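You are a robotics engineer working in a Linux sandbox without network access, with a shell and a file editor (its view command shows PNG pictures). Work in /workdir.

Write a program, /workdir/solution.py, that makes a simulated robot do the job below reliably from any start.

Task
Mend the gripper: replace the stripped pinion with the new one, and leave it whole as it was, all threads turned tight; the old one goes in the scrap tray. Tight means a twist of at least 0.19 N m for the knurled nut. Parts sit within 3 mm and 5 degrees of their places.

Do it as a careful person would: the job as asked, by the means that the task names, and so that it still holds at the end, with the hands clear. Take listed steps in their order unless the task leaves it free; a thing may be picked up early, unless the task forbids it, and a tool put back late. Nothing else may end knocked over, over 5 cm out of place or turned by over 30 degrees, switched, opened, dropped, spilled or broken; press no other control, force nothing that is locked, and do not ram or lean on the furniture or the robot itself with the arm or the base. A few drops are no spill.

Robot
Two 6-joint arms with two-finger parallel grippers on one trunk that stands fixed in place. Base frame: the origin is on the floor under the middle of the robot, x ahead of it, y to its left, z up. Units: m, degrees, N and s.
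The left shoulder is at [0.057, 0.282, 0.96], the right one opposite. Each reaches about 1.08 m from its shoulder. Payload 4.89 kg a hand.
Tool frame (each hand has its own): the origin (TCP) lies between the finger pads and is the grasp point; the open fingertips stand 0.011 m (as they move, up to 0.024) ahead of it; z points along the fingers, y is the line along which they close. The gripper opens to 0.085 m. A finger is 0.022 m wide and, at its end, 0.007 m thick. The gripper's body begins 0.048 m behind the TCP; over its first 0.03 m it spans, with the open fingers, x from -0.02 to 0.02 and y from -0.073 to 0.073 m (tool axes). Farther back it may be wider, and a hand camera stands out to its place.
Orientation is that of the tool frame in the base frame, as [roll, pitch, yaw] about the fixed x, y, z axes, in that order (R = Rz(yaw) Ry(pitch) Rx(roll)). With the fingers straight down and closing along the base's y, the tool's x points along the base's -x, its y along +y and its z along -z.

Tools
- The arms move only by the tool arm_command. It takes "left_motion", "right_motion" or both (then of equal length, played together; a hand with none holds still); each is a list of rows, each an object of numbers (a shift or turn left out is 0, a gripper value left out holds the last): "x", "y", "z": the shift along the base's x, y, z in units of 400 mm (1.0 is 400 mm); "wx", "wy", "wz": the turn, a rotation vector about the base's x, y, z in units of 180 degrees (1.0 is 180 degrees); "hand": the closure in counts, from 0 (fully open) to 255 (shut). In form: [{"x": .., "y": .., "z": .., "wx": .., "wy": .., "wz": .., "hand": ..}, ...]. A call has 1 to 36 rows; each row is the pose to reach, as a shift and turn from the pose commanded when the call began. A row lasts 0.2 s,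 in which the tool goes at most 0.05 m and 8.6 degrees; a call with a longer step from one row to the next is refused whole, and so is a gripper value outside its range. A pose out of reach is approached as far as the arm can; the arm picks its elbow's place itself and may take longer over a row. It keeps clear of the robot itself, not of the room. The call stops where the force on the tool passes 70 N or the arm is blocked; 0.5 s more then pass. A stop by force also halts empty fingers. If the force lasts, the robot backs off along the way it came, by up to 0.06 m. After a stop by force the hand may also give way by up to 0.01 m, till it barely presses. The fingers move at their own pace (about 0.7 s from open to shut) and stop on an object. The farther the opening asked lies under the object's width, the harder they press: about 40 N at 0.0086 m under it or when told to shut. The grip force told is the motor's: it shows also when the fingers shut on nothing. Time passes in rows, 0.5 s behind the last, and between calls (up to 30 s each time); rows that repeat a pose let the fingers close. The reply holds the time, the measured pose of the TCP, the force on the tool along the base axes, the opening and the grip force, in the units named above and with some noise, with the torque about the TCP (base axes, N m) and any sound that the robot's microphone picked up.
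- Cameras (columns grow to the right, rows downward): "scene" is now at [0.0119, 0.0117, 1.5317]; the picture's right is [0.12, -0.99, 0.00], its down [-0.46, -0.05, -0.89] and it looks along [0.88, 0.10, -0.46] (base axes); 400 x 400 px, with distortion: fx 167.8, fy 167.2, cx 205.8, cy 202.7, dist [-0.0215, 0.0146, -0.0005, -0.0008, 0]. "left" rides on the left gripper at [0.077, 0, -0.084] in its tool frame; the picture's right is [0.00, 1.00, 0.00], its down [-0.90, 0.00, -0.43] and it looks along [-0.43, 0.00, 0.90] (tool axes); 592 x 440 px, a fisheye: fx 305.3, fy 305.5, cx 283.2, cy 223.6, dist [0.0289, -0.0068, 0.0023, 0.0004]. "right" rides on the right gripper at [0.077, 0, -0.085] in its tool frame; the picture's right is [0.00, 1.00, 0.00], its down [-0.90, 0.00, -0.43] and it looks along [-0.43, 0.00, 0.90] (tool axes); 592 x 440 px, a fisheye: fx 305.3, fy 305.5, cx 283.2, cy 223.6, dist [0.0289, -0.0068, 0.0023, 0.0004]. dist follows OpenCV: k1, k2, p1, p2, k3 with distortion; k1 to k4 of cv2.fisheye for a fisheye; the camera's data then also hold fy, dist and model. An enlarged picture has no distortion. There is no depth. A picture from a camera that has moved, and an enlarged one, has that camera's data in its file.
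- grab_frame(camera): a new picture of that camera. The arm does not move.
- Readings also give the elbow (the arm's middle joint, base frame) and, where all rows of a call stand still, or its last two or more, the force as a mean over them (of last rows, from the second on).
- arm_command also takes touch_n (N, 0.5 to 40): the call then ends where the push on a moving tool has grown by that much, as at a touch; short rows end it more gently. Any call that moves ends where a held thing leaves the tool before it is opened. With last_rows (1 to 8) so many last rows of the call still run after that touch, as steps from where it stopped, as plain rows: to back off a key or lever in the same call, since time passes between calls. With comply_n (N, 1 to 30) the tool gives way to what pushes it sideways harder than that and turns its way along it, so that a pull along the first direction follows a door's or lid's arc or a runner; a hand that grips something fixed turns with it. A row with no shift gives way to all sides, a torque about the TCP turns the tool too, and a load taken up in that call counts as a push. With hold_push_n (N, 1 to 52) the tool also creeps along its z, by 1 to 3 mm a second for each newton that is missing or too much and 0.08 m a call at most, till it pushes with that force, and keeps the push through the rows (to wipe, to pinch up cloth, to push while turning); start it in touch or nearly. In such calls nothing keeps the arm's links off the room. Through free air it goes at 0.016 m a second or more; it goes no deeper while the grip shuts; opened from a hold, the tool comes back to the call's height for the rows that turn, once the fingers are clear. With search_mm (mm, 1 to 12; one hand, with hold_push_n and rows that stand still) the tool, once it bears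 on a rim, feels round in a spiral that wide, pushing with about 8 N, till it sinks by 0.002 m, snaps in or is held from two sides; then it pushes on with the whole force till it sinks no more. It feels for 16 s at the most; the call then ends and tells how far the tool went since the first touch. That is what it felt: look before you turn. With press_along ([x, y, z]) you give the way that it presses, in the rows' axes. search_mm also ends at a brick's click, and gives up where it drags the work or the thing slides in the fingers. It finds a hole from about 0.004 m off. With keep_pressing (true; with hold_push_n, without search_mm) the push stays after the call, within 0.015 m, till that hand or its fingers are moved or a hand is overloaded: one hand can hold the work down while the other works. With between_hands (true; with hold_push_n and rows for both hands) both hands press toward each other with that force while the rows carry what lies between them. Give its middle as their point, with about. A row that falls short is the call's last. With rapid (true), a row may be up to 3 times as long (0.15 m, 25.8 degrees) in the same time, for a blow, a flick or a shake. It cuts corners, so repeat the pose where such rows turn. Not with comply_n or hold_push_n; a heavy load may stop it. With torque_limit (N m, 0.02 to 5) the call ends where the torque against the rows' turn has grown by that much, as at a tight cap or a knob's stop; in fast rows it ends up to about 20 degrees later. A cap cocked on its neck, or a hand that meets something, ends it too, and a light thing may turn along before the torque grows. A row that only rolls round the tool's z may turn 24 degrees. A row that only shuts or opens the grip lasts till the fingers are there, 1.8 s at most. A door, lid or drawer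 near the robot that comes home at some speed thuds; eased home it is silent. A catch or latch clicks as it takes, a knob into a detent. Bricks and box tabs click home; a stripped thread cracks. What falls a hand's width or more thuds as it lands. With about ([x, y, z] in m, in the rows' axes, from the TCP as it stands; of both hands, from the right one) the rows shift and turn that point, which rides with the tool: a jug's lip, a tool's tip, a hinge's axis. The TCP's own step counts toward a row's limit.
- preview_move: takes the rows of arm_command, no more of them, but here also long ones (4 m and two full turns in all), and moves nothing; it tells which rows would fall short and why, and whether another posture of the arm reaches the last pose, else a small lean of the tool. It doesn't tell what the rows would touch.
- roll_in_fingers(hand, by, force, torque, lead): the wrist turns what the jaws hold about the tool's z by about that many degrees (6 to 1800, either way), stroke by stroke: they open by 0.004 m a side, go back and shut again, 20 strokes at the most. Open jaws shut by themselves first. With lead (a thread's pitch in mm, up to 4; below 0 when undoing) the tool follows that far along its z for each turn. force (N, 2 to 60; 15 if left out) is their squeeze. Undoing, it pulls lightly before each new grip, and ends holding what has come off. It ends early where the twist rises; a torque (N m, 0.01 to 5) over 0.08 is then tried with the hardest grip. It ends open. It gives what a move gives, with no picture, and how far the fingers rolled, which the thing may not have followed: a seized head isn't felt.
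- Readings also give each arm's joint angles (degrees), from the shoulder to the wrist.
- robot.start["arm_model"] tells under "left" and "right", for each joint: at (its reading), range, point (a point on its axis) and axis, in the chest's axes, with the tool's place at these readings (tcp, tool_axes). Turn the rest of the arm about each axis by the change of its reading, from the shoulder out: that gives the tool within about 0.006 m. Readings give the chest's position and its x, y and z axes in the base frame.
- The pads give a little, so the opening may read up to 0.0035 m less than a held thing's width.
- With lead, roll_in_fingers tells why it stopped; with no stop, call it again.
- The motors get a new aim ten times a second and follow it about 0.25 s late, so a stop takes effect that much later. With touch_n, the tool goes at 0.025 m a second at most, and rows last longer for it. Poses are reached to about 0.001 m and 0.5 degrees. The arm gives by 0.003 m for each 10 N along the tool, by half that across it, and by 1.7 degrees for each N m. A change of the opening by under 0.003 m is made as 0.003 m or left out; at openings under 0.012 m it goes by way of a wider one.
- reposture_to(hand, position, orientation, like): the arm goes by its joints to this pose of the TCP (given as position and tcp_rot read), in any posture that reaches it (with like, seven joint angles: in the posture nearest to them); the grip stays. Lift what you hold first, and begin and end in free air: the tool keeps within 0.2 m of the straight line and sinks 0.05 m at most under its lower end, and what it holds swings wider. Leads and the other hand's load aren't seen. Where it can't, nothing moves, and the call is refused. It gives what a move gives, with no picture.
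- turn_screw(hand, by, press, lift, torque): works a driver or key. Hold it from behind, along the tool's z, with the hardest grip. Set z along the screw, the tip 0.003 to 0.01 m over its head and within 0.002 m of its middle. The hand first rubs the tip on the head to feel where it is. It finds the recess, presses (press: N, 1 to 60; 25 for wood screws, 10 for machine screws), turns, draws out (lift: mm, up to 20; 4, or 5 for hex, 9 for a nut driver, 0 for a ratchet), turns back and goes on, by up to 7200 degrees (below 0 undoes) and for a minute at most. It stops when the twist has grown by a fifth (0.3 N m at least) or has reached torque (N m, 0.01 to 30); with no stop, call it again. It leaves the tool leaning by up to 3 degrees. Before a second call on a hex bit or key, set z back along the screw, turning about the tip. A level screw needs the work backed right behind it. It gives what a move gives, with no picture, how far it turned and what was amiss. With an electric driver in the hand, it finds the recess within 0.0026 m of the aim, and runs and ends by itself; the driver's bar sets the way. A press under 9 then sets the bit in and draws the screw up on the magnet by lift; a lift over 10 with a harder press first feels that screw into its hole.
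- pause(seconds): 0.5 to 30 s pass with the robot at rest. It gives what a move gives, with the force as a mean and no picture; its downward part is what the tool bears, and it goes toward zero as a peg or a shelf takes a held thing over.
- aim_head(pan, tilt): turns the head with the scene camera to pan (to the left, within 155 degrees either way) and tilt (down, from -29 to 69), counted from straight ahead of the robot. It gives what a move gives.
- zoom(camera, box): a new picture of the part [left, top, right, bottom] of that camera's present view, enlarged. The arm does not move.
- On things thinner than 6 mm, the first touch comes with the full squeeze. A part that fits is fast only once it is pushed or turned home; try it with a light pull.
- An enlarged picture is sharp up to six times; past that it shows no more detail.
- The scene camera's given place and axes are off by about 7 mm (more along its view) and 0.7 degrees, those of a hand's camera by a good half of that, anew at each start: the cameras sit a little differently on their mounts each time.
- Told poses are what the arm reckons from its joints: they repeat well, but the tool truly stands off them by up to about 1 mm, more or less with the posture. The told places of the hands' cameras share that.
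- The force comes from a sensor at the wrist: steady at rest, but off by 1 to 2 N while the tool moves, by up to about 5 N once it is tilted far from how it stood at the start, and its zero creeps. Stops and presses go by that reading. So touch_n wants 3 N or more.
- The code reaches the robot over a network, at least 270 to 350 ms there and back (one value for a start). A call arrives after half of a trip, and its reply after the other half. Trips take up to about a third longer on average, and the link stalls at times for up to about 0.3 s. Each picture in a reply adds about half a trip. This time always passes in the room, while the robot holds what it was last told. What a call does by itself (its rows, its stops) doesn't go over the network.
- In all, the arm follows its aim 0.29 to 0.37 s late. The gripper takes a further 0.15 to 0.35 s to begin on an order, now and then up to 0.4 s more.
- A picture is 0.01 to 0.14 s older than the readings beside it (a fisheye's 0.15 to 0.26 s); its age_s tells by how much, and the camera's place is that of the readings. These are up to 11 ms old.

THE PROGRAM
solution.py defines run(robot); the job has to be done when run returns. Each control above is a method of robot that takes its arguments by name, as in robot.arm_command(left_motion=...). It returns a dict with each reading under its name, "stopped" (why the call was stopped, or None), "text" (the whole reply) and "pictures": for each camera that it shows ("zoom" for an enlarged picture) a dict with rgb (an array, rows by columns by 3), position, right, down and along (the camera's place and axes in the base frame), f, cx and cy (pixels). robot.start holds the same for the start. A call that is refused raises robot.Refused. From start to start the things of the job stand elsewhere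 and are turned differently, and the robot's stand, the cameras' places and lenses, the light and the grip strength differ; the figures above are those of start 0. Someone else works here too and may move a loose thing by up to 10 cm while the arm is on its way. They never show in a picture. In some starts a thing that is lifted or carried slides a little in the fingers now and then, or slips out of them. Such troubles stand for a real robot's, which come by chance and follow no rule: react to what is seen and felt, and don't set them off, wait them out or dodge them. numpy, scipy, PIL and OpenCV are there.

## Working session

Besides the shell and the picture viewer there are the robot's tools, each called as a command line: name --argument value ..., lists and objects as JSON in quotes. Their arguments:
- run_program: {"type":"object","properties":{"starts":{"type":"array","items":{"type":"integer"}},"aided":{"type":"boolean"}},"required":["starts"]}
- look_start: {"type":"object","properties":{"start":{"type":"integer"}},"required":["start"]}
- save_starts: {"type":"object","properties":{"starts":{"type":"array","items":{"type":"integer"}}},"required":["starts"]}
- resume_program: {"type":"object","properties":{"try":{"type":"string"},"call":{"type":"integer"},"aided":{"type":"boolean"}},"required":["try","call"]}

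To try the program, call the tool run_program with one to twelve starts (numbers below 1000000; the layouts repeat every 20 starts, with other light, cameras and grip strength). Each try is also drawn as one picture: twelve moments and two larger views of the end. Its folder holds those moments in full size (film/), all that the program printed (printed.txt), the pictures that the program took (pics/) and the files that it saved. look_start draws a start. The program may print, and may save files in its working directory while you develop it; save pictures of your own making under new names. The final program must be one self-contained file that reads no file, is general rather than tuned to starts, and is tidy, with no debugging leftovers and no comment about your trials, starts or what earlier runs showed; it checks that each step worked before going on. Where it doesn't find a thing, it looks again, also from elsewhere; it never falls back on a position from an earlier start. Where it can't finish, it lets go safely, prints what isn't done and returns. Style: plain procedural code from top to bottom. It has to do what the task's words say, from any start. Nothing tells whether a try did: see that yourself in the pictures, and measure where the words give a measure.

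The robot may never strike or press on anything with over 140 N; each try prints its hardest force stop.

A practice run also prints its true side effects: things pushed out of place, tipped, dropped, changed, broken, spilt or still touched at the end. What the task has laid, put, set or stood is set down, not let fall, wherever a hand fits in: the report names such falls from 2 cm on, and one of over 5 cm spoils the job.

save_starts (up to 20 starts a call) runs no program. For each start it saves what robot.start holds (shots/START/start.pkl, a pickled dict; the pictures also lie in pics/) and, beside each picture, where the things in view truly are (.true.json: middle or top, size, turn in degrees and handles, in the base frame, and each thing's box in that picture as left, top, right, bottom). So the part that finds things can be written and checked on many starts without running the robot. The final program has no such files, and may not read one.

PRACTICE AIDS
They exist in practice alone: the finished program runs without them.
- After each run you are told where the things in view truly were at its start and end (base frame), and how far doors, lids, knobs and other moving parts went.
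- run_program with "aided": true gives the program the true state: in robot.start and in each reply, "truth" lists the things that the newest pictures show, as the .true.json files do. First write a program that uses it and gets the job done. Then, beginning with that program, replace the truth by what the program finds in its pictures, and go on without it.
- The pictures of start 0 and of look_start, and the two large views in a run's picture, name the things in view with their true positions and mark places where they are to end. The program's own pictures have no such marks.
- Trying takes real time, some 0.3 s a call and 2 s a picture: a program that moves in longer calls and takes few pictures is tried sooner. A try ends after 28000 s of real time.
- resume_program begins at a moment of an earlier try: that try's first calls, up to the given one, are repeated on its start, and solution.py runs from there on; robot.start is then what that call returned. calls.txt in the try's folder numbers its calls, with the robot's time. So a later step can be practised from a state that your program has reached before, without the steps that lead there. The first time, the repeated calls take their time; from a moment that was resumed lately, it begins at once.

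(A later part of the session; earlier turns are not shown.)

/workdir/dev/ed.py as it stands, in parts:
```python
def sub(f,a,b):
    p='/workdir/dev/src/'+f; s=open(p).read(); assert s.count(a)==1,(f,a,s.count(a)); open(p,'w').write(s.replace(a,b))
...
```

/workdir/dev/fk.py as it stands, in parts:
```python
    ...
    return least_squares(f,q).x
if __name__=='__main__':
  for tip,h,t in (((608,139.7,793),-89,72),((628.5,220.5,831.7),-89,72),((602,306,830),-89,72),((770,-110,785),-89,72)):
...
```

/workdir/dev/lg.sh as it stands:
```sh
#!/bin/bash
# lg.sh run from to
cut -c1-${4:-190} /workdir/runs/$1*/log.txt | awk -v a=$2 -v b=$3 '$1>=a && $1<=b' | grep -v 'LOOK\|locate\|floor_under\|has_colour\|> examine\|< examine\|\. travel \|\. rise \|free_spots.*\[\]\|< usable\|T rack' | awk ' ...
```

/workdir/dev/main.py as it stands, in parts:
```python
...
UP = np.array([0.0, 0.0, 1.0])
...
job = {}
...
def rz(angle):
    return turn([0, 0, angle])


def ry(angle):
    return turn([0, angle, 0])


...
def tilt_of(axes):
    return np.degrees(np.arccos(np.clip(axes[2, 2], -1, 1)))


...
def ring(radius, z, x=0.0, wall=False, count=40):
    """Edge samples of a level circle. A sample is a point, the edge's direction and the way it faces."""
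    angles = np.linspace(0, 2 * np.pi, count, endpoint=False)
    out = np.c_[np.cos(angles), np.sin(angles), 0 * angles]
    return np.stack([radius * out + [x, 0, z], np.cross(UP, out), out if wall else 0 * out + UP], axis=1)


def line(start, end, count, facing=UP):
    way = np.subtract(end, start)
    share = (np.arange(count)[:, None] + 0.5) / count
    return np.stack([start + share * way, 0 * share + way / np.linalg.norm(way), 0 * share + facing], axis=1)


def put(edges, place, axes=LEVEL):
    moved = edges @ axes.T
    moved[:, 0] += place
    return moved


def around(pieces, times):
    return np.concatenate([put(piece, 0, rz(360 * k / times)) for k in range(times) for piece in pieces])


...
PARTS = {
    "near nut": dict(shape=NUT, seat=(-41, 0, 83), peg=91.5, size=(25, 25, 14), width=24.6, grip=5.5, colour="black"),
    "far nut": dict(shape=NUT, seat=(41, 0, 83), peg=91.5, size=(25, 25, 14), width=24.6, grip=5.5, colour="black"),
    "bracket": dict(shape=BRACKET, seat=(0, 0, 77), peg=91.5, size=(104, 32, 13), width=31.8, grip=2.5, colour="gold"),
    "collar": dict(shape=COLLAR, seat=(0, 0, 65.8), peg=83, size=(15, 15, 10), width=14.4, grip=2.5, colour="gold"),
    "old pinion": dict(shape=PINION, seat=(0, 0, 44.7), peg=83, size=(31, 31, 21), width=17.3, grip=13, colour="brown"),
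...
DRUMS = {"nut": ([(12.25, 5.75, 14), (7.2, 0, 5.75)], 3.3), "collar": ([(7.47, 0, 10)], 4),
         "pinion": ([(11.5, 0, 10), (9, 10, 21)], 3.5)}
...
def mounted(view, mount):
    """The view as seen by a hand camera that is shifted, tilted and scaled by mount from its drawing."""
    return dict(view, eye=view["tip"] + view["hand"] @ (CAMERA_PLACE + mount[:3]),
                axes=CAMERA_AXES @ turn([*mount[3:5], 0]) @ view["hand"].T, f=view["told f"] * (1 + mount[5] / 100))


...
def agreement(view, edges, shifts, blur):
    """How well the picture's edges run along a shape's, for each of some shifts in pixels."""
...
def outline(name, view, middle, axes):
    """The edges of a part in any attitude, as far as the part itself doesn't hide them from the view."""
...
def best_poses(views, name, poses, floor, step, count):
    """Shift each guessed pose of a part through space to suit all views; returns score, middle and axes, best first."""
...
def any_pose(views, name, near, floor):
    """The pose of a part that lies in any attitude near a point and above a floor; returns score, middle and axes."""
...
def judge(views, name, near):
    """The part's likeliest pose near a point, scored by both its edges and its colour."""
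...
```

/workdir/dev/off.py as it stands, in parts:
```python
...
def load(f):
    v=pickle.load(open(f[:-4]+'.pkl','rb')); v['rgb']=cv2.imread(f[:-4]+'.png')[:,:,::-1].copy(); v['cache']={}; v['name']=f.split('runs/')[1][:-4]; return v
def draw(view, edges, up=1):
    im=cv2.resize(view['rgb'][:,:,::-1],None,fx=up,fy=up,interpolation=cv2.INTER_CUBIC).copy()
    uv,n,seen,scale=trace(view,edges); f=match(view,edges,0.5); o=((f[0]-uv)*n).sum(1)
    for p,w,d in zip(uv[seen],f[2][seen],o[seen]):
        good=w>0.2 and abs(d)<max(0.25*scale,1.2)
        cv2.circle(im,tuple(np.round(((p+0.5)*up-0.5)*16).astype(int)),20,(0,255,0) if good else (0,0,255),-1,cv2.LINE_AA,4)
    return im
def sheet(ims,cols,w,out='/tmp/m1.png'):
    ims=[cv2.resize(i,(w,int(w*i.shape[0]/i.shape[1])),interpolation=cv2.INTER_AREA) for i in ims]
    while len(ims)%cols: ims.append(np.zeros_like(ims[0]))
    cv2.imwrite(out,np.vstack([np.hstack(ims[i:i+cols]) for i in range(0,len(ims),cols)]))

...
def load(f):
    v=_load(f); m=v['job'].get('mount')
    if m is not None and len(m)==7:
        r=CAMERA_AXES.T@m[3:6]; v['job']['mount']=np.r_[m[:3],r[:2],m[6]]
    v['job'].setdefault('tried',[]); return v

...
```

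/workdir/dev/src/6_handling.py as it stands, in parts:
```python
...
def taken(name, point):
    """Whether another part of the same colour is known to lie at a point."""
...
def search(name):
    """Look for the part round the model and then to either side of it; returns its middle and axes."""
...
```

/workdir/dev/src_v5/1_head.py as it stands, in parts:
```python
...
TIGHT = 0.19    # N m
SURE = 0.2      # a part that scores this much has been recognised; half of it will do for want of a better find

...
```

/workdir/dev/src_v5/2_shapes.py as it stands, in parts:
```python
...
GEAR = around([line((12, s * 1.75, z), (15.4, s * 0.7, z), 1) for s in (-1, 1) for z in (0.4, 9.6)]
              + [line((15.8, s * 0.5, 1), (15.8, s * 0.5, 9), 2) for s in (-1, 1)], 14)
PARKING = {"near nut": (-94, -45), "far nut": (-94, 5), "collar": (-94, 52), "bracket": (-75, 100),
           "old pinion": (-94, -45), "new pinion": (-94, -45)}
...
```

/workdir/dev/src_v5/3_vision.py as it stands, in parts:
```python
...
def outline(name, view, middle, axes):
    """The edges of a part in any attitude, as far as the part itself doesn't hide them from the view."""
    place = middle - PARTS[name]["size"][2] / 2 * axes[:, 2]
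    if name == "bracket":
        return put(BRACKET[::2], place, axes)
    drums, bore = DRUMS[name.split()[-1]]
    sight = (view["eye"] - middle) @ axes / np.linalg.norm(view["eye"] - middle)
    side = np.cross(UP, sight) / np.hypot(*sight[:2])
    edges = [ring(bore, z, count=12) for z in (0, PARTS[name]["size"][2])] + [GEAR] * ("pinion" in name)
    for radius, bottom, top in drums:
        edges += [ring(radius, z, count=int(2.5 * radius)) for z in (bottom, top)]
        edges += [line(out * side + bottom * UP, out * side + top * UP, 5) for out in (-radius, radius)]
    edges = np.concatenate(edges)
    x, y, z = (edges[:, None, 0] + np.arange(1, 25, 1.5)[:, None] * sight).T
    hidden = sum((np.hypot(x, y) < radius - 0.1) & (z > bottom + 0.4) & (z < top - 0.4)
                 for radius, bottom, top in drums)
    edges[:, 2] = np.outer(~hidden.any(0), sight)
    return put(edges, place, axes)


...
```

```bash
cd /workdir; dev/lg.sh 048 352 1100 170 | grep 'THROW\|judge\|> set_down\|stopped\|! \|   T \|stand_up\|leant\|thud\|< inspect' | grep -v 'T strip\|T shaft\|T gripper'
```

```text
 352.1 THROW collar 90
 352.1 > stand_up(collar,[731.17,8.17,744.8],R(90.0,90.0))
 376.1      T new pinion [801, -249, 754] yaw -79.0 tilt 0
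 376.1      T brass collar [758, -23, 894] yaw -75.0 tilt 29
 376.1      T knurled nut [729, -94, 747] yaw 92.0 tilt 0
 376.1      T knurled nut [729, -40, 747] yaw 110.0 tilt 0
 376.1   > set_down([709.26,40.38,739.8],R(-90.1,55.0))
 389.8    . set_down 7 [709.3, 37.7, 749.2] e [0.1, 0.6, 5.4] R(-90.1,54.7) j6 -106 F [2.8, -0.8, -0.7] Tz 0.32 w 14.1 g 26.3 stopped in row 5 (right hand): the force on 
 405.9      T brass collar [713, 27, 745] yaw -171.0 tilt 180
 405.9  < inspect = True
 428.3    < judge((v006_examine,v007_examine,v008_examine),new pinion,[800.66,-251.81,750.3]) = (0.297,[800.46,-249.61,754.5],R(-1.5,0.0))
 449.6  < inspect = True
 449.6 THROW new pinion 0
 449.6 > stand_up(new pinion,[800.62,-249.56,754.3],R(0.0,90.0))
 463.4      T new pinion [772, -73, 914] yaw -79.0 tilt 25
 463.4   > set_down([700.74,-213.6,739.8],R(-0.1,30.0))
 476.1    . set_down 7 [701.0, -214.0, 749.5] e [0.4, -0.4, 7.0] R(-0.2,29.9) j6 -7 F [-0.3, 0.4, -1.8] Tz 0.0 w 30.8 g 37.7 stopped in row 4 (right hand): the force on t
 488.7      T new pinion [721, -212, 750] yaw -78.0 tilt 0
 488.7  < inspect = False
 510.2    < judge((v015_examine,v016_examine,v017_examine),new pinion,[718.74,-211.64,750.3]) = (0.301,[721.54,-212.34,750.3],R(-1.5,0.0))
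 530.2  < inspect = True
 530.2 THROW near nut 90
 530.2 > stand_up(near nut,[729.15,-93.91,746.8],R(90.0,90.0))
 552.2      T knurled nut [769, -72, 905] yaw -178.0 tilt 0
 552.2   > set_down([728.99,-89.66,739.8],R(-90.1,55.0))
 565.2    . set_down 7 [728.8, -83.3, 750.9] e [-0.3, 0.6, 3.6] R(-90.3,55.0) j6 -88 F [3.1, -0.5, -0.9] Tz 0.33 w 24.7 g 38.4 stopped in row 6 (right hand): the force on
 581.1      T knurled nut [732, -75, 747] yaw 99.0 tilt 0
 581.1  < inspect = True
 581.1 THROW far nut -90
 581.1 > stand_up(far nut,[728.68,-40.24,746.8],R(-90.0,90.0))
 604.3      T knurled nut [765, -47, 901] yaw -157.0 tilt 30
 604.3   > set_down([733.13,-21.67,739.8],R(-0.1,30.0))
 624.6     T knurled nut [732, -22, 747] yaw -161.0 tilt 0
 642.2   < judge((v025_examine,v026_examine,v027_examine),far nut,[733.13,-21.67,746.8]) = (0.325,[731.73,-21.67,746.8],R(3.0,3.5))
 642.2 > stand_up(far nut,[731.73,-21.67,746.8],R(-5.6,176.5))
 666.0      T knurled nut [759, -48, 903] yaw 167.0 tilt 30
 666.0   > set_down([713.33,76.37,739.8],R(-90.1,55.0))
 679.5    . set_down 7 [713.2, 74.2, 749.2] e [-0.2, -0.9, 5.4] R(-90.0,55.0) j6 -111 F [2.7, -0.4, -1.2] Tz 0.27 w 24.3 g 36.9 stopped in row 6 (right hand): the force o
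 695.3      T knurled nut [719, 74, 752] yaw -3.0 tilt 90
 695.3  < inspect = False
 717.5    < judge((v033_examine,v034_examine,v035_examine),far nut,[721.33,72.36,746.8]) = (0.115,[719.43,74.36,757.0],R(-121.9,176.6))
 733.9    < judge((v036_examine,v037_examine,v038_examine),far nut,[771.0,-87.74,836.8]) = (0.0428,[765.4,-94.94,819.6],R(84.5,117.1))
 749.5    < judge((v039_examine,v040_examine,v041_examine),far nut,[805.12,-27.81,836.8]) = (0.0835,[804.12,-29.01,813.2],R(-1.5,90.0))
 765.2    < judge((v042_examine,v043_examine,v044_examine),far nut,[811.02,-75.83,826.8]) = (0.0914,[804.02,-87.03,802.4],R(0.0,91.5))
 789.0    < judge((v048_examine,v049_examine,v050_examine),far nut,[839.2,12.12,816.8]) = (0.0374,[841.1,2.82,830.6],R(175.3,87.0))
 804.3    < judge((v051_examine,v052_examine,v053_examine),far nut,[833.18,0.13,826.8]) = (0.0402,[841.98,-0.77,831.6],R(-7.8,88.5))
 819.9    < judge((v054_examine,v055_examine,v056_examine),far nut,[821.11,-31.85,806.8]) = (0.116,[811.81,-26.65,822.0],R(178.6,85.0))
 835.6    < judge((v057_examine,v058_examine,v059_examine),far nut,[853.24,28.09,746.8]) = (0.0282,[847.64,18.49,753.2],R(-92.9,70.1))
 860.4    < judge((v063_examine,v064_examine,v065_examine),far nut,[721.33,72.36,746.8]) = (0.123,[718.93,70.96,748.4],R(61.5,15.0))
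 876.8    < judge((v066_examine,v067_examine,v068_examine),far nut,[828.98,-97.86,836.8]) = (0.0672,[826.38,-100.06,825.8],R(-80.5,89.7))
 892.5    < judge((v069_examine,v070_examine,v071_examine),far nut,[807.08,-49.82,826.8]) = (0.063,[804.28,-42.02,818.2],R(0.0,91.5))
 908.8    < judge((v072_examine,v073_examine,v074_examine),far nut,[839.21,14.12,796.8]) = (0.103,[845.21,7.12,791.8],R(92.0,90.0))
 908.8  > stand_up(far nut,[718.93,70.96,748.4],R(61.5,15.0))
 933.4       T knurled nut [766, -45, 882] yaw -50.0 tilt 98
 933.4    > set_down([739.14,-19.68,739.8],R(-0.1,14.0))
 943.1     . set_down 7 [740.3, -19.0, 746.1] e [-0.3, 0.4, 5.6] R(-0.4,14.0) j6 -22 F [-0.4, 0.4, -0.4] Tz -0.01 w 22.8 g 37.2 stopped in row 4 (right hand): the force o
 950.1      T knurled nut [746, -20, 753] yaw -37.0 tilt 90
 967.7    < judge((v079_examine,v080_examine,v081_examine),far nut,[749.13,-21.7,746.8]) = (0.208,[746.33,-20.0,752.8],R(-125.5,90.0))
 967.7  > stand_up(far nut,[746.33,-20.0,752.8],R(-125.5,90.0))
 993.1       T knurled nut [775, -47, 901] yaw -76.0 tilt 60
 993.1    > set_down([711.33,76.38,739.8],R(-90.1,55.0))
1006.7     . set_down 7 [711.2, 81.8, 753.2] e [-0.2, 0.7, 4.3] R(-90.0,55.0) j6 -112 F [3.4, -0.7, -1.3] Tz 0.36 w 24.7 g 34.8 stopped in row 6 (right hand): the force o
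1017.7      T knurled nut [711, 76, 747] yaw -154.0 tilt 0
1035.3    < judge((v086_examine,v087_examine,v088_examine),far nut,[713.33,76.37,746.8]) = (0.28,[711.43,76.37,746.8],R(0.1,5.2))
1047.5      T knurled nut [720, 129, 747] yaw -143.0 tilt 0
1047.5  < inspect = False
1061.2   < judge((v090_examine,v091_examine,v092_examine),far nut,[711.43,76.37,746.8]) = (8.71e-05,[722.63,83.67,751.8],R(-140.0,106.5))
1086.5    < judge((v096_examine,v097_examine,v098_examine),far nut,[721.44,130.36,746.8]) = (0.224,[720.04,128.36,746.8],R(0.0,0.5))
1098.5  < inspect = True
```

```bash
cd /workdir/dev; cat > t25.py <<'E'
from off import *
import time
R='/workdir/runs/048_start110/'
ims=[]
for nums in ((33,34,35),(63,64,65),(79,80,81)):
    vs=[load(glob.glob(R+'v%03d_*.png'%n)[0]) for n in nums]
    job.update(vs[0]['job']); vs=[mounted(v,job['mount']) for v in vs]
    for v in vs:
        for t in v['truth']:
            if 'nut' in t['name'] and t['tilt']>45: print(t['centre'],t['yaw'],t['tilt']); c=1000*np.array(t['centre'])
    att=[rz(y)@ry(90) for y in range(0,360,5)]
    res=best_poses(vs,'far nut',[(c,a) for a in att],job['table'],0.6,3)
    print([(round(s,2),m.round(1),round(np.degrees(np.arctan2(a[1,2],a[0,2])))) for s,m,a in res[:3]])
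    s,m,a=any_pose(vs,'far nut',np.array([721.3,72.4,746.8]) if nums[0]<70 else np.array([749.1,-21.7,746.8]),job['table']); print(s,m,a[:,2])
    ims+=[draw(v,outline('far nut',v,res[0][1],res[0][2])) for v in vs]
sheet(ims,3,380)
E
python3 t25.py
```

```text
[0.719, 0.074, 0.752] -3.0 90
[0.719, 0.074, 0.752] -3.0 90
[0.719, 0.074, 0.752] -3.0 90
[(np.float64(0.27), array([719. ,  74.6, 752. ]), -95), (np.float64(0.22), array([719. ,  74.6, 753.2]), -90), (np.float64(0.16), array([719. ,  74.6, 752. ]), -100)]
0.20164007432301168 [719.4  74.4 757. ] [-0.03063715  0.04983746 -0.99828733]
[0.719, 0.074, 0.752] -3.0 90
[0.719, 0.074, 0.752] -3.0 90
[0.719, 0.074, 0.752] -3.0 90
[(np.float64(0.27), array([719. ,  74.6, 753.2]), -95), (np.float64(0.24), array([719. ,  74.6, 753.2]), -90), (np.float64(0.16), array([718.4,  74.6, 753.2]), -100)]
0.2041476522870076 [718.9  71.  748.4] [0.13732344 0.21938453 0.96592583]
[0.746, -0.02, 0.753] -37.0 90
[0.746, -0.02, 0.753] -37.0 90
[0.746, -0.02, 0.753] -37.0 90
[(np.float64(0.27), array([746., -20., 753.]), -130), (np.float64(0.25), array([746., -20., 753.]), -125), (np.float64(0.14), array([746.6, -20. , 753. ]), -120)]
0.3026032210309843 [746.3 -20.  752.8] [-6.15661475e-01 -7.88010754e-01  2.19883682e-16]
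```

View /tmp/m1.png

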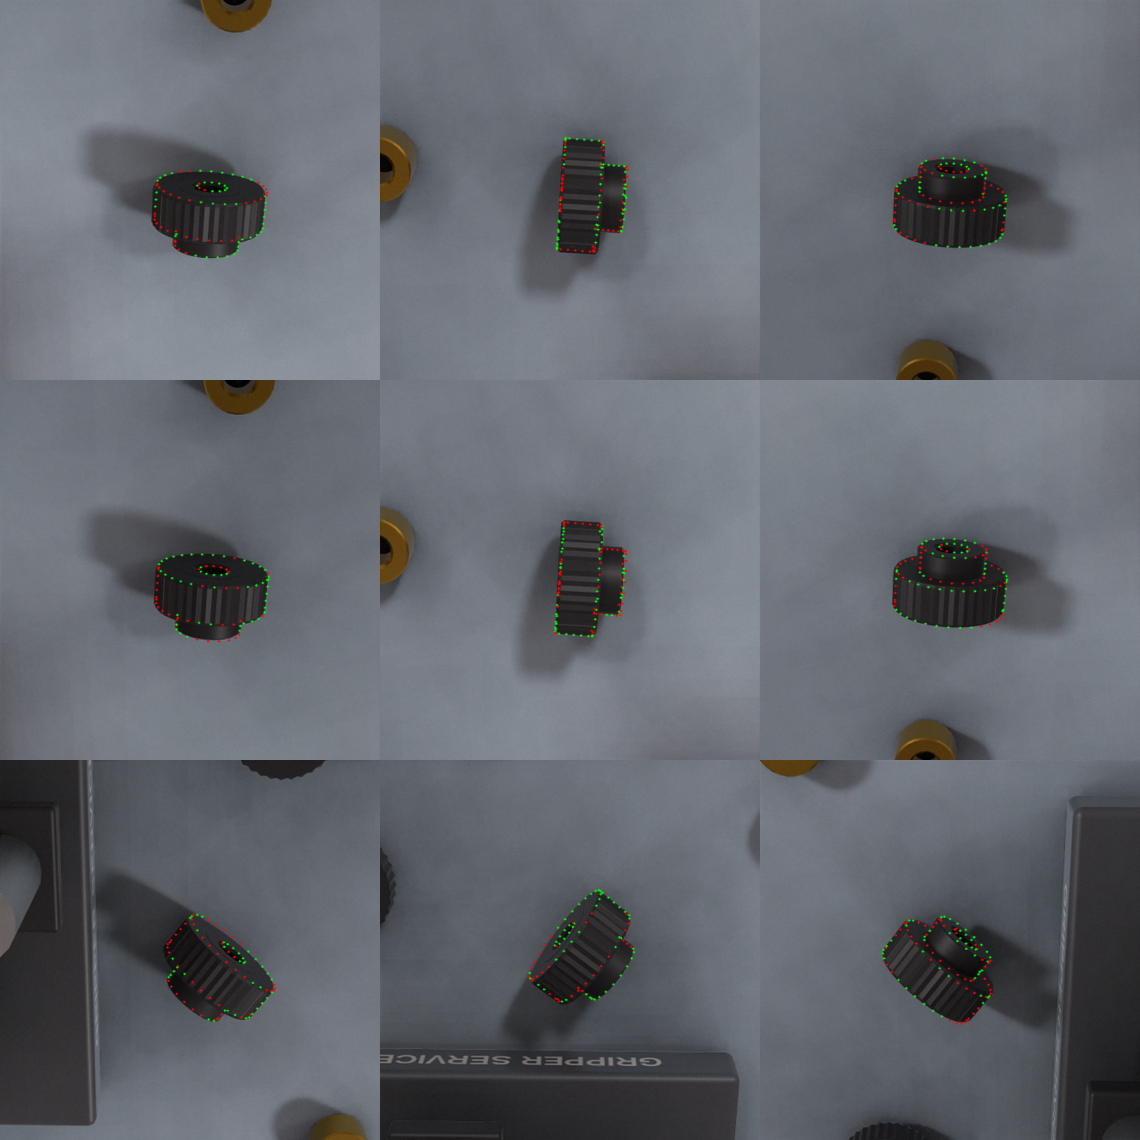

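```bash
cd /workdir/dev; cat > t26.py <<'E'
from off import *
import time
R='/workdir/runs/048_start110/'
for nums,c,ty in (((33,34,35),(719,74.6,752.5),-93),((63,64,65),(719,74.6,752.5),-93),((79,80,81),(746.3,-20,752.8),-127)):
    vs=[load(glob.glob(R+'v%03d_*.png'%n)[0]) for n in nums]
    job.update(vs[0]['job']); vs=[mounted(v,job['mount']) for v in vs]
    near=np.array([721.3,72.4,746.8]) if nums[0]<70 else np.array([749.1,-21.7,746.8])
    att=[rz(yaw) @ ry(tilt) for tilt in range(0,181,15) for yaw in np.arange(0, 360, 15 / max(np.sin(np.radians(tilt)), 0.01))]
    res=best_poses(vs,'far nut',[(near,a) for a in att],job['table'],1.4,6)
    f=lambda s,m,a:(round(float(s),3),m.round().tolist(),round(tilt_of(a)),round(np.degrees(np.arctan2(a[1,2],a[0,2]))))
    print(len(att),[f(*r) for r in res[:4]], res[29][0])
    tz=(rz(ty)@ry(90))[:,2]
    print([(k,f(*r)) for k,r in enumerate(res) if r[2][:,2]@tz>0.96])
    for st in (1.4,0.9,0.6,0.4):
        print(st,f(*best_poses(vs,'far nut',[(np.array(c),rz(ty)@ry(90))],job['table'],st,2)[0]), [round(float(agreement(v,outline('far nut',v,np.array(c),rz(ty)@ry(90)),np.zeros((1,2)),0.6*st)[0]),2) for v in vs])
E
python3 t26.py
```

```text
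188 [(0.159, [718.0, 74.0, 758.0], 180, 0), (0.158, [718.0, 71.0, 750.0], 15, 58), (0.156, [718.0, 74.0, 752.0], 0, 0), (0.15, [718.0, 71.0, 752.0], 30, 30)] 0.12157074728109063
[(70, (0.104, [718.0, 75.0, 752.0], 90, -90)), (108, (0.081, [718.0, 74.0, 755.0], 75, -96)), (123, (0.067, [718.0, 77.0, 755.0], 105, -96)), (128, (0.064, [718.0, 74.0, 750.0], 90, -105))]
1.4 (0.135, [719.0, 75.0, 752.0], 90, -93) [0.15, 0.09, 0.17]
0.9 (0.196, [719.0, 75.0, 752.0], 90, -93) [0.21, 0.16, 0.22]
0.6 (0.276, [719.0, 75.0, 752.0], 90, -93) [0.29, 0.24, 0.3]
0.4 (0.276, [719.0, 75.0, 752.0], 90, -93) [0.29, 0.24, 0.3]
188 [(0.159, [718.0, 74.0, 758.0], 180, 0), (0.158, [718.0, 71.0, 750.0], 15, 58), (0.158, [718.0, 74.0, 752.0], 0, 0), (0.149, [718.0, 71.0, 752.0], 30, 30)] 0.12218015751563299
[(68, (0.105, [718.0, 75.0, 752.0], 90, -90)), (113, (0.078, [718.0, 74.0, 755.0], 75, -96)), (128, (0.066, [718.0, 77.0, 755.0], 105, -96)), (129, (0.066, [718.0, 74.0, 750.0], 90, -105))]
1.4 (0.14, [719.0, 75.0, 752.0], 90, -93) [0.15, 0.1, 0.17]
0.9 (0.204, [719.0, 75.0, 752.0], 90, -93) [0.22, 0.17, 0.22]
0.6 (0.284, [719.0, 75.0, 752.0], 90, -93) [0.33, 0.24, 0.28]
0.4 (0.284, [719.0, 75.0, 752.0], 90, -93) [0.33, 0.24, 0.28]
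188 [(0.117, [744.0, -22.0, 755.0], 165, -12), (0.111, [746.0, -20.0, 752.0], 90, -135), (0.109, [748.0, -20.0, 747.0], 30, -150), (0.108, [744.0, -22.0, 755.0], 165, 0)] 0.09344389711740216
[(1, (0.111, [746.0, -20.0, 752.0], 90, -135)), (8, (0.105, [746.0, -20.0, 752.0], 90, -120)), (116, (0.063, [755.0, -20.0, 750.0], 75, -127)), (136, (0.052, [758.0, -27.0, 752.0], 105, -127))]
1.4 (0.159, [746.0, -20.0, 753.0], 90, -127) [0.15, 0.17, 0.16]
0.9 (0.213, [746.0, -20.0, 753.0], 90, -127) [0.2, 0.22, 0.22]
0.6 (0.296, [746.0, -20.0, 753.0], 90, -127) [0.28, 0.32, 0.29]
0.4 (0.296, [746.0, -20.0, 753.0], 90, -127) [0.28, 0.32, 0.29]
```

```bash
cd /workdir/dev; nproc; cat > t27.py <<'E'
import os; os.environ['OMP_NUM_THREADS']='1'; os.environ['OPENBLAS_NUM_THREADS']='1'
from off import *
import re, off, multiprocessing as mp
cv2.setNumThreads(1)
cases=[]
for lg in sorted(glob.glob('/workdir/runs/*/log.txt')):
    if '/046_' in lg: continue
    d=os.path.dirname(lg); L=open(lg).read().split('\n')
    for i,l in enumerate(L):
        m=re.search(r'> examine\((near nut|far nut),(\[.*?\])',l)
        if m:
            vs=[re.search(r'LOOK (\S+)',x).group(1) for x in L[i:i+80] if 'LOOK' in x][:3]
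            if len(vs)==3 and all('examine' in v for v in vs): cases.append((d,m.group(1),np.array(eval(m.group(2))),vs))
old_outline=off.outline
def make(count,samples):
    KN=around([line((12.25,0,6.5),(12.25,0,13.2),samples)],count)
    def outline(name, view, middle, axes):
        place = middle - PARTS[name]["size"][2] / 2 * axes[:, 2]
        drums, bore = DRUMS[name.split()[-1]]
        sight = (view["eye"] - middle) @ axes / np.linalg.norm(view["eye"] - middle)
        side = np.cross(UP, sight) / np.hypot(*sight[:2])
        edges = [ring(bore, z, count=12) for z in (0, PARTS[name]["size"][2])] + [KN]
        for radius, bottom, top in drums:
            edges += [ring(radius, z, count=int(2.5 * radius)) for z in (bottom, top)]
            edges += [line(out * side + bottom * UP, out * side + top * UP, 5) for out in (-radius, radius)]
        edges = np.concatenate(edges)
        x, y, z = (edges[:, None, 0] + np.arange(1, 25, 1.5)[:, None] * sight).T
        hidden = sum((np.hypot(x, y) < radius - 0.1) & (z > bottom + 0.4) & (z < top - 0.4) for radius, bottom, top in drums)
        edges[:, 2] = np.outer(~hidden.any(0), sight)
        return put(edges, place, axes)
    return outline
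VAR=[old_outline,make(16,2),make(30,2)]
def work(c):
    d,name,near,names=c
    vs=[load(d+'/'+n+'.png') for n in names]
    if not vs[0].get('truth'): return None
    job.clear(); job.update(vs[0]['job']); vs=[mounted(v,job['mount']) for v in vs]
    ts=[t for v in vs for t in v['truth'] if 'nut' in t['name'] and np.linalg.norm(1000*np.array(t['centre'])-near)<22]
    out=[]
    for o in VAR:
        off.outline=o
        s,m,a=judge(vs,name,near)
        out.append((s,np.linalg.norm(1000*np.array(ts[0]['centre'])-m) if ts else -1,tilt_of(a),taken(name,m)))
    return d[-12:]+' '+names[0][:4],(near-job['model'][0]).round(),ts[0]['tilt'] if ts else None,out
if __name__=='__main__':
    print(len(cases))
    with mp.Pool(os.cpu_count()) as p: res=[r for r in p.map(work,cases,1) if r]
    pickle.dump(res,open('/tmp/t27.pkl','wb'))
    for r in res:
        if r[2] is not None: print(r[0],r[1],'tilt',r[2],' | '.join('%.2f e%.1f t%3.0f'%o[:3] for o in r[3]))
    for k in range(len(VAR)): print('false',np.sort([r[3][k][0] for r in res if r[2] is None and not r[3][k][3]])[::-1][:14].round(2))
E
time python3 t27.py
```

```text
2
162
Still running in the background as job /tmp/bash_jobs.1000/b5dce3fbc005 (pid 13860).
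```

```bash
cat /tmp/bash_jobs.1000/b5dce3fbc005/stdout
```

```text
2
162
016_start110 v100 [-76. 136.   7.] tilt 180 0.27 e0.7 t179 | 0.25 e0.5 t180 | 0.25 e0.8 t180
016_start110 v107 [-86.  82.   7.] tilt 180 0.32 e0.7 t178 | 0.31 e0.7 t178 | 0.30 e0.7 t178
016_start110 v115 [-94. -44.   7.] tilt 180 0.33 e1.0 t178 | 0.31 e0.8 t180 | 0.31 e0.8 t180
016_start110 v123 [-94. -44.   7.] tilt 180 0.32 e0.7 t178 | 0.31 e0.7 t178 | 0.30 e0.7 t178
016_start110 v139 [-94. -44.   7.] tilt 180 0.31 e0.3 t179 | 0.30 e0.4 t180 | 0.30 e0.4 t180
016_start110 v206 [-80. -38.   7.] tilt 180 0.31 e0.4 t178 | 0.30 e0.4 t178 | 0.29 e0.4 t179
026_start110 v033 [-24.  12.  97.] tilt 0 0.08 e16.6 t 90 | 0.07 e20.3 t 90 | 0.07 e21.6 t 90
026_start110 v114 [ -4. -20.  67.] tilt 90 0.07 e18.7 t 16 | 0.08 e1.0 t 90 | 0.08 e1.2 t 88
026_start110 v117 [ 10. -36.  57.] tilt 90 0.15 e23.9 t 85 | 0.13 e24.2 t 85 | 0.12 e24.1 t 86
026_start110 v162 [ -6. -20.  67.] tilt 90 0.08 e27.9 t 86 | 0.07 e32.2 t 86 | 0.07 e29.8 t 86
026_start110 v198 [ -6. -18.  67.] tilt 90 0.03 e18.8 t102 | 0.07 e28.2 t 86 | 0.08 e8.8 t 65
027_start110 v004 [38. -0. 97.] tilt 0 0.21 e0.5 t  2 | 0.20 e0.5 t  2 | 0.19 e0.5 t  3
027_start110 v010 [-14.   0.  97.] tilt 0 0.23 e0.3 t  2 | 0.23 e0.3 t  2 | 0.22 e0.3 t  2
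027_start110 v017 [-102.  -46.    7.] tilt 0 0.35 e0.6 t  3 | 0.33 e0.5 t  3 | 0.31 e0.2 t  3
027_start110 v026 [38. -0. 97.] tilt 0 0.23 e1.1 t  5 | 0.23 e0.2 t  2 | 0.22 e0.2 t  2
028_start110 v010 [-14.   0.  97.] tilt 0 0.25 e0.7 t  0 | 0.23 e0.6 t  4 | 0.23 e0.6 t  0
028_start110 v017 [-96. -46.   7.] tilt 0 0.34 e0.6 t  4 | 0.32 e0.6 t  4 | 0.31 e0.6 t  4
028_start110 v038 [-32.  -8.  97.] tilt 0 0.25 e0.5 t  2 | 0.25 e1.0 t  0 | 0.25 e1.0 t  0
028_start110 v045 [-94. -46.   7.] tilt 0 0.35 e0.3 t  5 | 0.32 e0.3 t  5 | 0.30 e0.3 t  5
028_start110 v064 [14. 10. 97.] tilt 90 0.16 e0.6 t 86 | 0.16 e0.6 t 86 | 0.16 e0.6 t 86
028_start110 v100 [12. 10. 97.] tilt 90 0.15 e0.5 t 86 | 0.15 e0.5 t 86 | 0.16 e0.5 t 86
028_start110 v136 [14. 10. 97.] tilt 90 0.17 e0.6 t 86 | 0.18 e0.6 t 86 | 0.18 e0.6 t 86
028_start110 v172 [14. 10. 97.] tilt 90 0.16 e0.6 t 85 | 0.16 e0.6 t 85 | 0.17 e0.6 t 85
028_start110 v208 [14. 10. 97.] tilt 90 0.14 e0.6 t 86 | 0.15 e0.6 t 86 | 0.15 e0.6 t 86
/029_start40 v053 [-88.  20.   7.] tilt 45 0.18 e2.6 t 45 | 0.18 e1.9 t 43 | 0.18 e1.9 t 43
/029_start40 v060 [-102.   12.    7.] tilt 0 0.20 e2.6 t  0 | 0.18 e2.6 t  0 | 0.17 e2.3 t  1
/029_start56 v054 [-104.  110.    7.] tilt 0 0.35 e1.2 t  5 | 0.32 e0.7 t  6 | 0.29 e1.2 t  5
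/032_start73 v046 [-104.  102.    7.] tilt 0 0.39 e1.8 t  3 | 0.36 e1.3 t  1 | 0.35 e1.8 t  2
035_start218 v046 [-91. 104.   7.] tilt 0 0.39 e1.8 t  3 | 0.36 e1.6 t  3 | 0.35 e1.3 t  3
048_start110 v025 [-94.  28.   7.] tilt 0 0.32 e0.5 t  4 | 0.30 e0.7 t  3 | 0.28 e0.7 t  4
048_start110 v033 [-106.  122.    7.] tilt 90 0.11 e5.0 t177 | 0.19 e0.7 t 89 | 0.20 e0.7 t 89
048_start110 v063 [-106.  122.    7.] tilt 90 0.12 e4.7 t 15 | 0.19 e0.7 t 90 | 0.20 e0.7 t 90
048_start110 v079 [-78.  28.   7.] tilt 90 0.21 e0.4 t 90 | 0.21 e0.4 t 90 | 0.22 e0.4 t 90
048_start110 v086 [-114.  126.    7.] tilt 0 0.28 e0.6 t  5 | 0.26 e0.6 t  5 | 0.24 e0.6 t  4
048_start110 v096 [-106.  180.    7.] tilt 0 0.22 e0.7 t  0 | 0.20 e0.6 t  3 | 0.18 e1.1 t  3
false [0.18 0.16 0.15 0.15 0.15 0.14 0.14 0.13 0.13 0.12 0.12 0.12 0.12 0.11]
false [0.16 0.15 0.14 0.14 0.12 0.12 0.12 0.12 0.12 0.11 0.11 0.11 0.1  0.1 ]
false [0.14 0.14 0.14 0.12 0.12 0.11 0.11 0.11 0.11 0.11 0.11 0.11 0.1  0.1 ]
```

```bash
cd /workdir/dev; python3 - <<'E'
from ed import *
sub('2_shapes.py','''PARKING = {''','''KNURL = around([line((12.25, 0, 6.5), (12.25, 0, 13.2), 2)], 24)
PARKING = {''')
sub('3_vision.py','''    edges = [ring(bore, z, count=12) for z in (0, PARTS[name]["size"][2])] + [GEAR] * ("pinion" in name)
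''','''    edges = [ring(bore, z, count=12) for z in (0, PARTS[name]["size"][2])]
    edges += [GEAR] * ("pinion" in name) + [KNURL] * ("nut" in name)
''')
sub('1_head.py','SURE = 0.2      #','SURE = 0.18     #')
E
./build.sh dev; awk 'length>120' src/*.py; cp -r src src_v6; cat sum.sh
```

```text
1447 main.py
#!/bin/bash
# probes per peg, mesh probes, tighten results, nut-top, force stops by touch
for r in /workdir/runs/$1*; do echo -n "${r##*start}: "; awk '/> onto_peg/{m=1;n=0} (m||k)&&/< probe/{n++} /(<|!) onto_peg/{m=0; printf "p%d ", n} /> mesh_with_racks/{k=1;n=0} k&&/ \. mesh_with_racks 33/{printf "ROCK "} k&&/ \. fit_part|! mesh/{k=0; printf "m%d ", n} /< tighten/{printf "t%s ", $NF} /< feel_nut_top/{printf "h%.1f ", $NF} /> search/{s++} /> examine/{e++} END{print "search", s, "exam", e}' $r/log.txt; done
```

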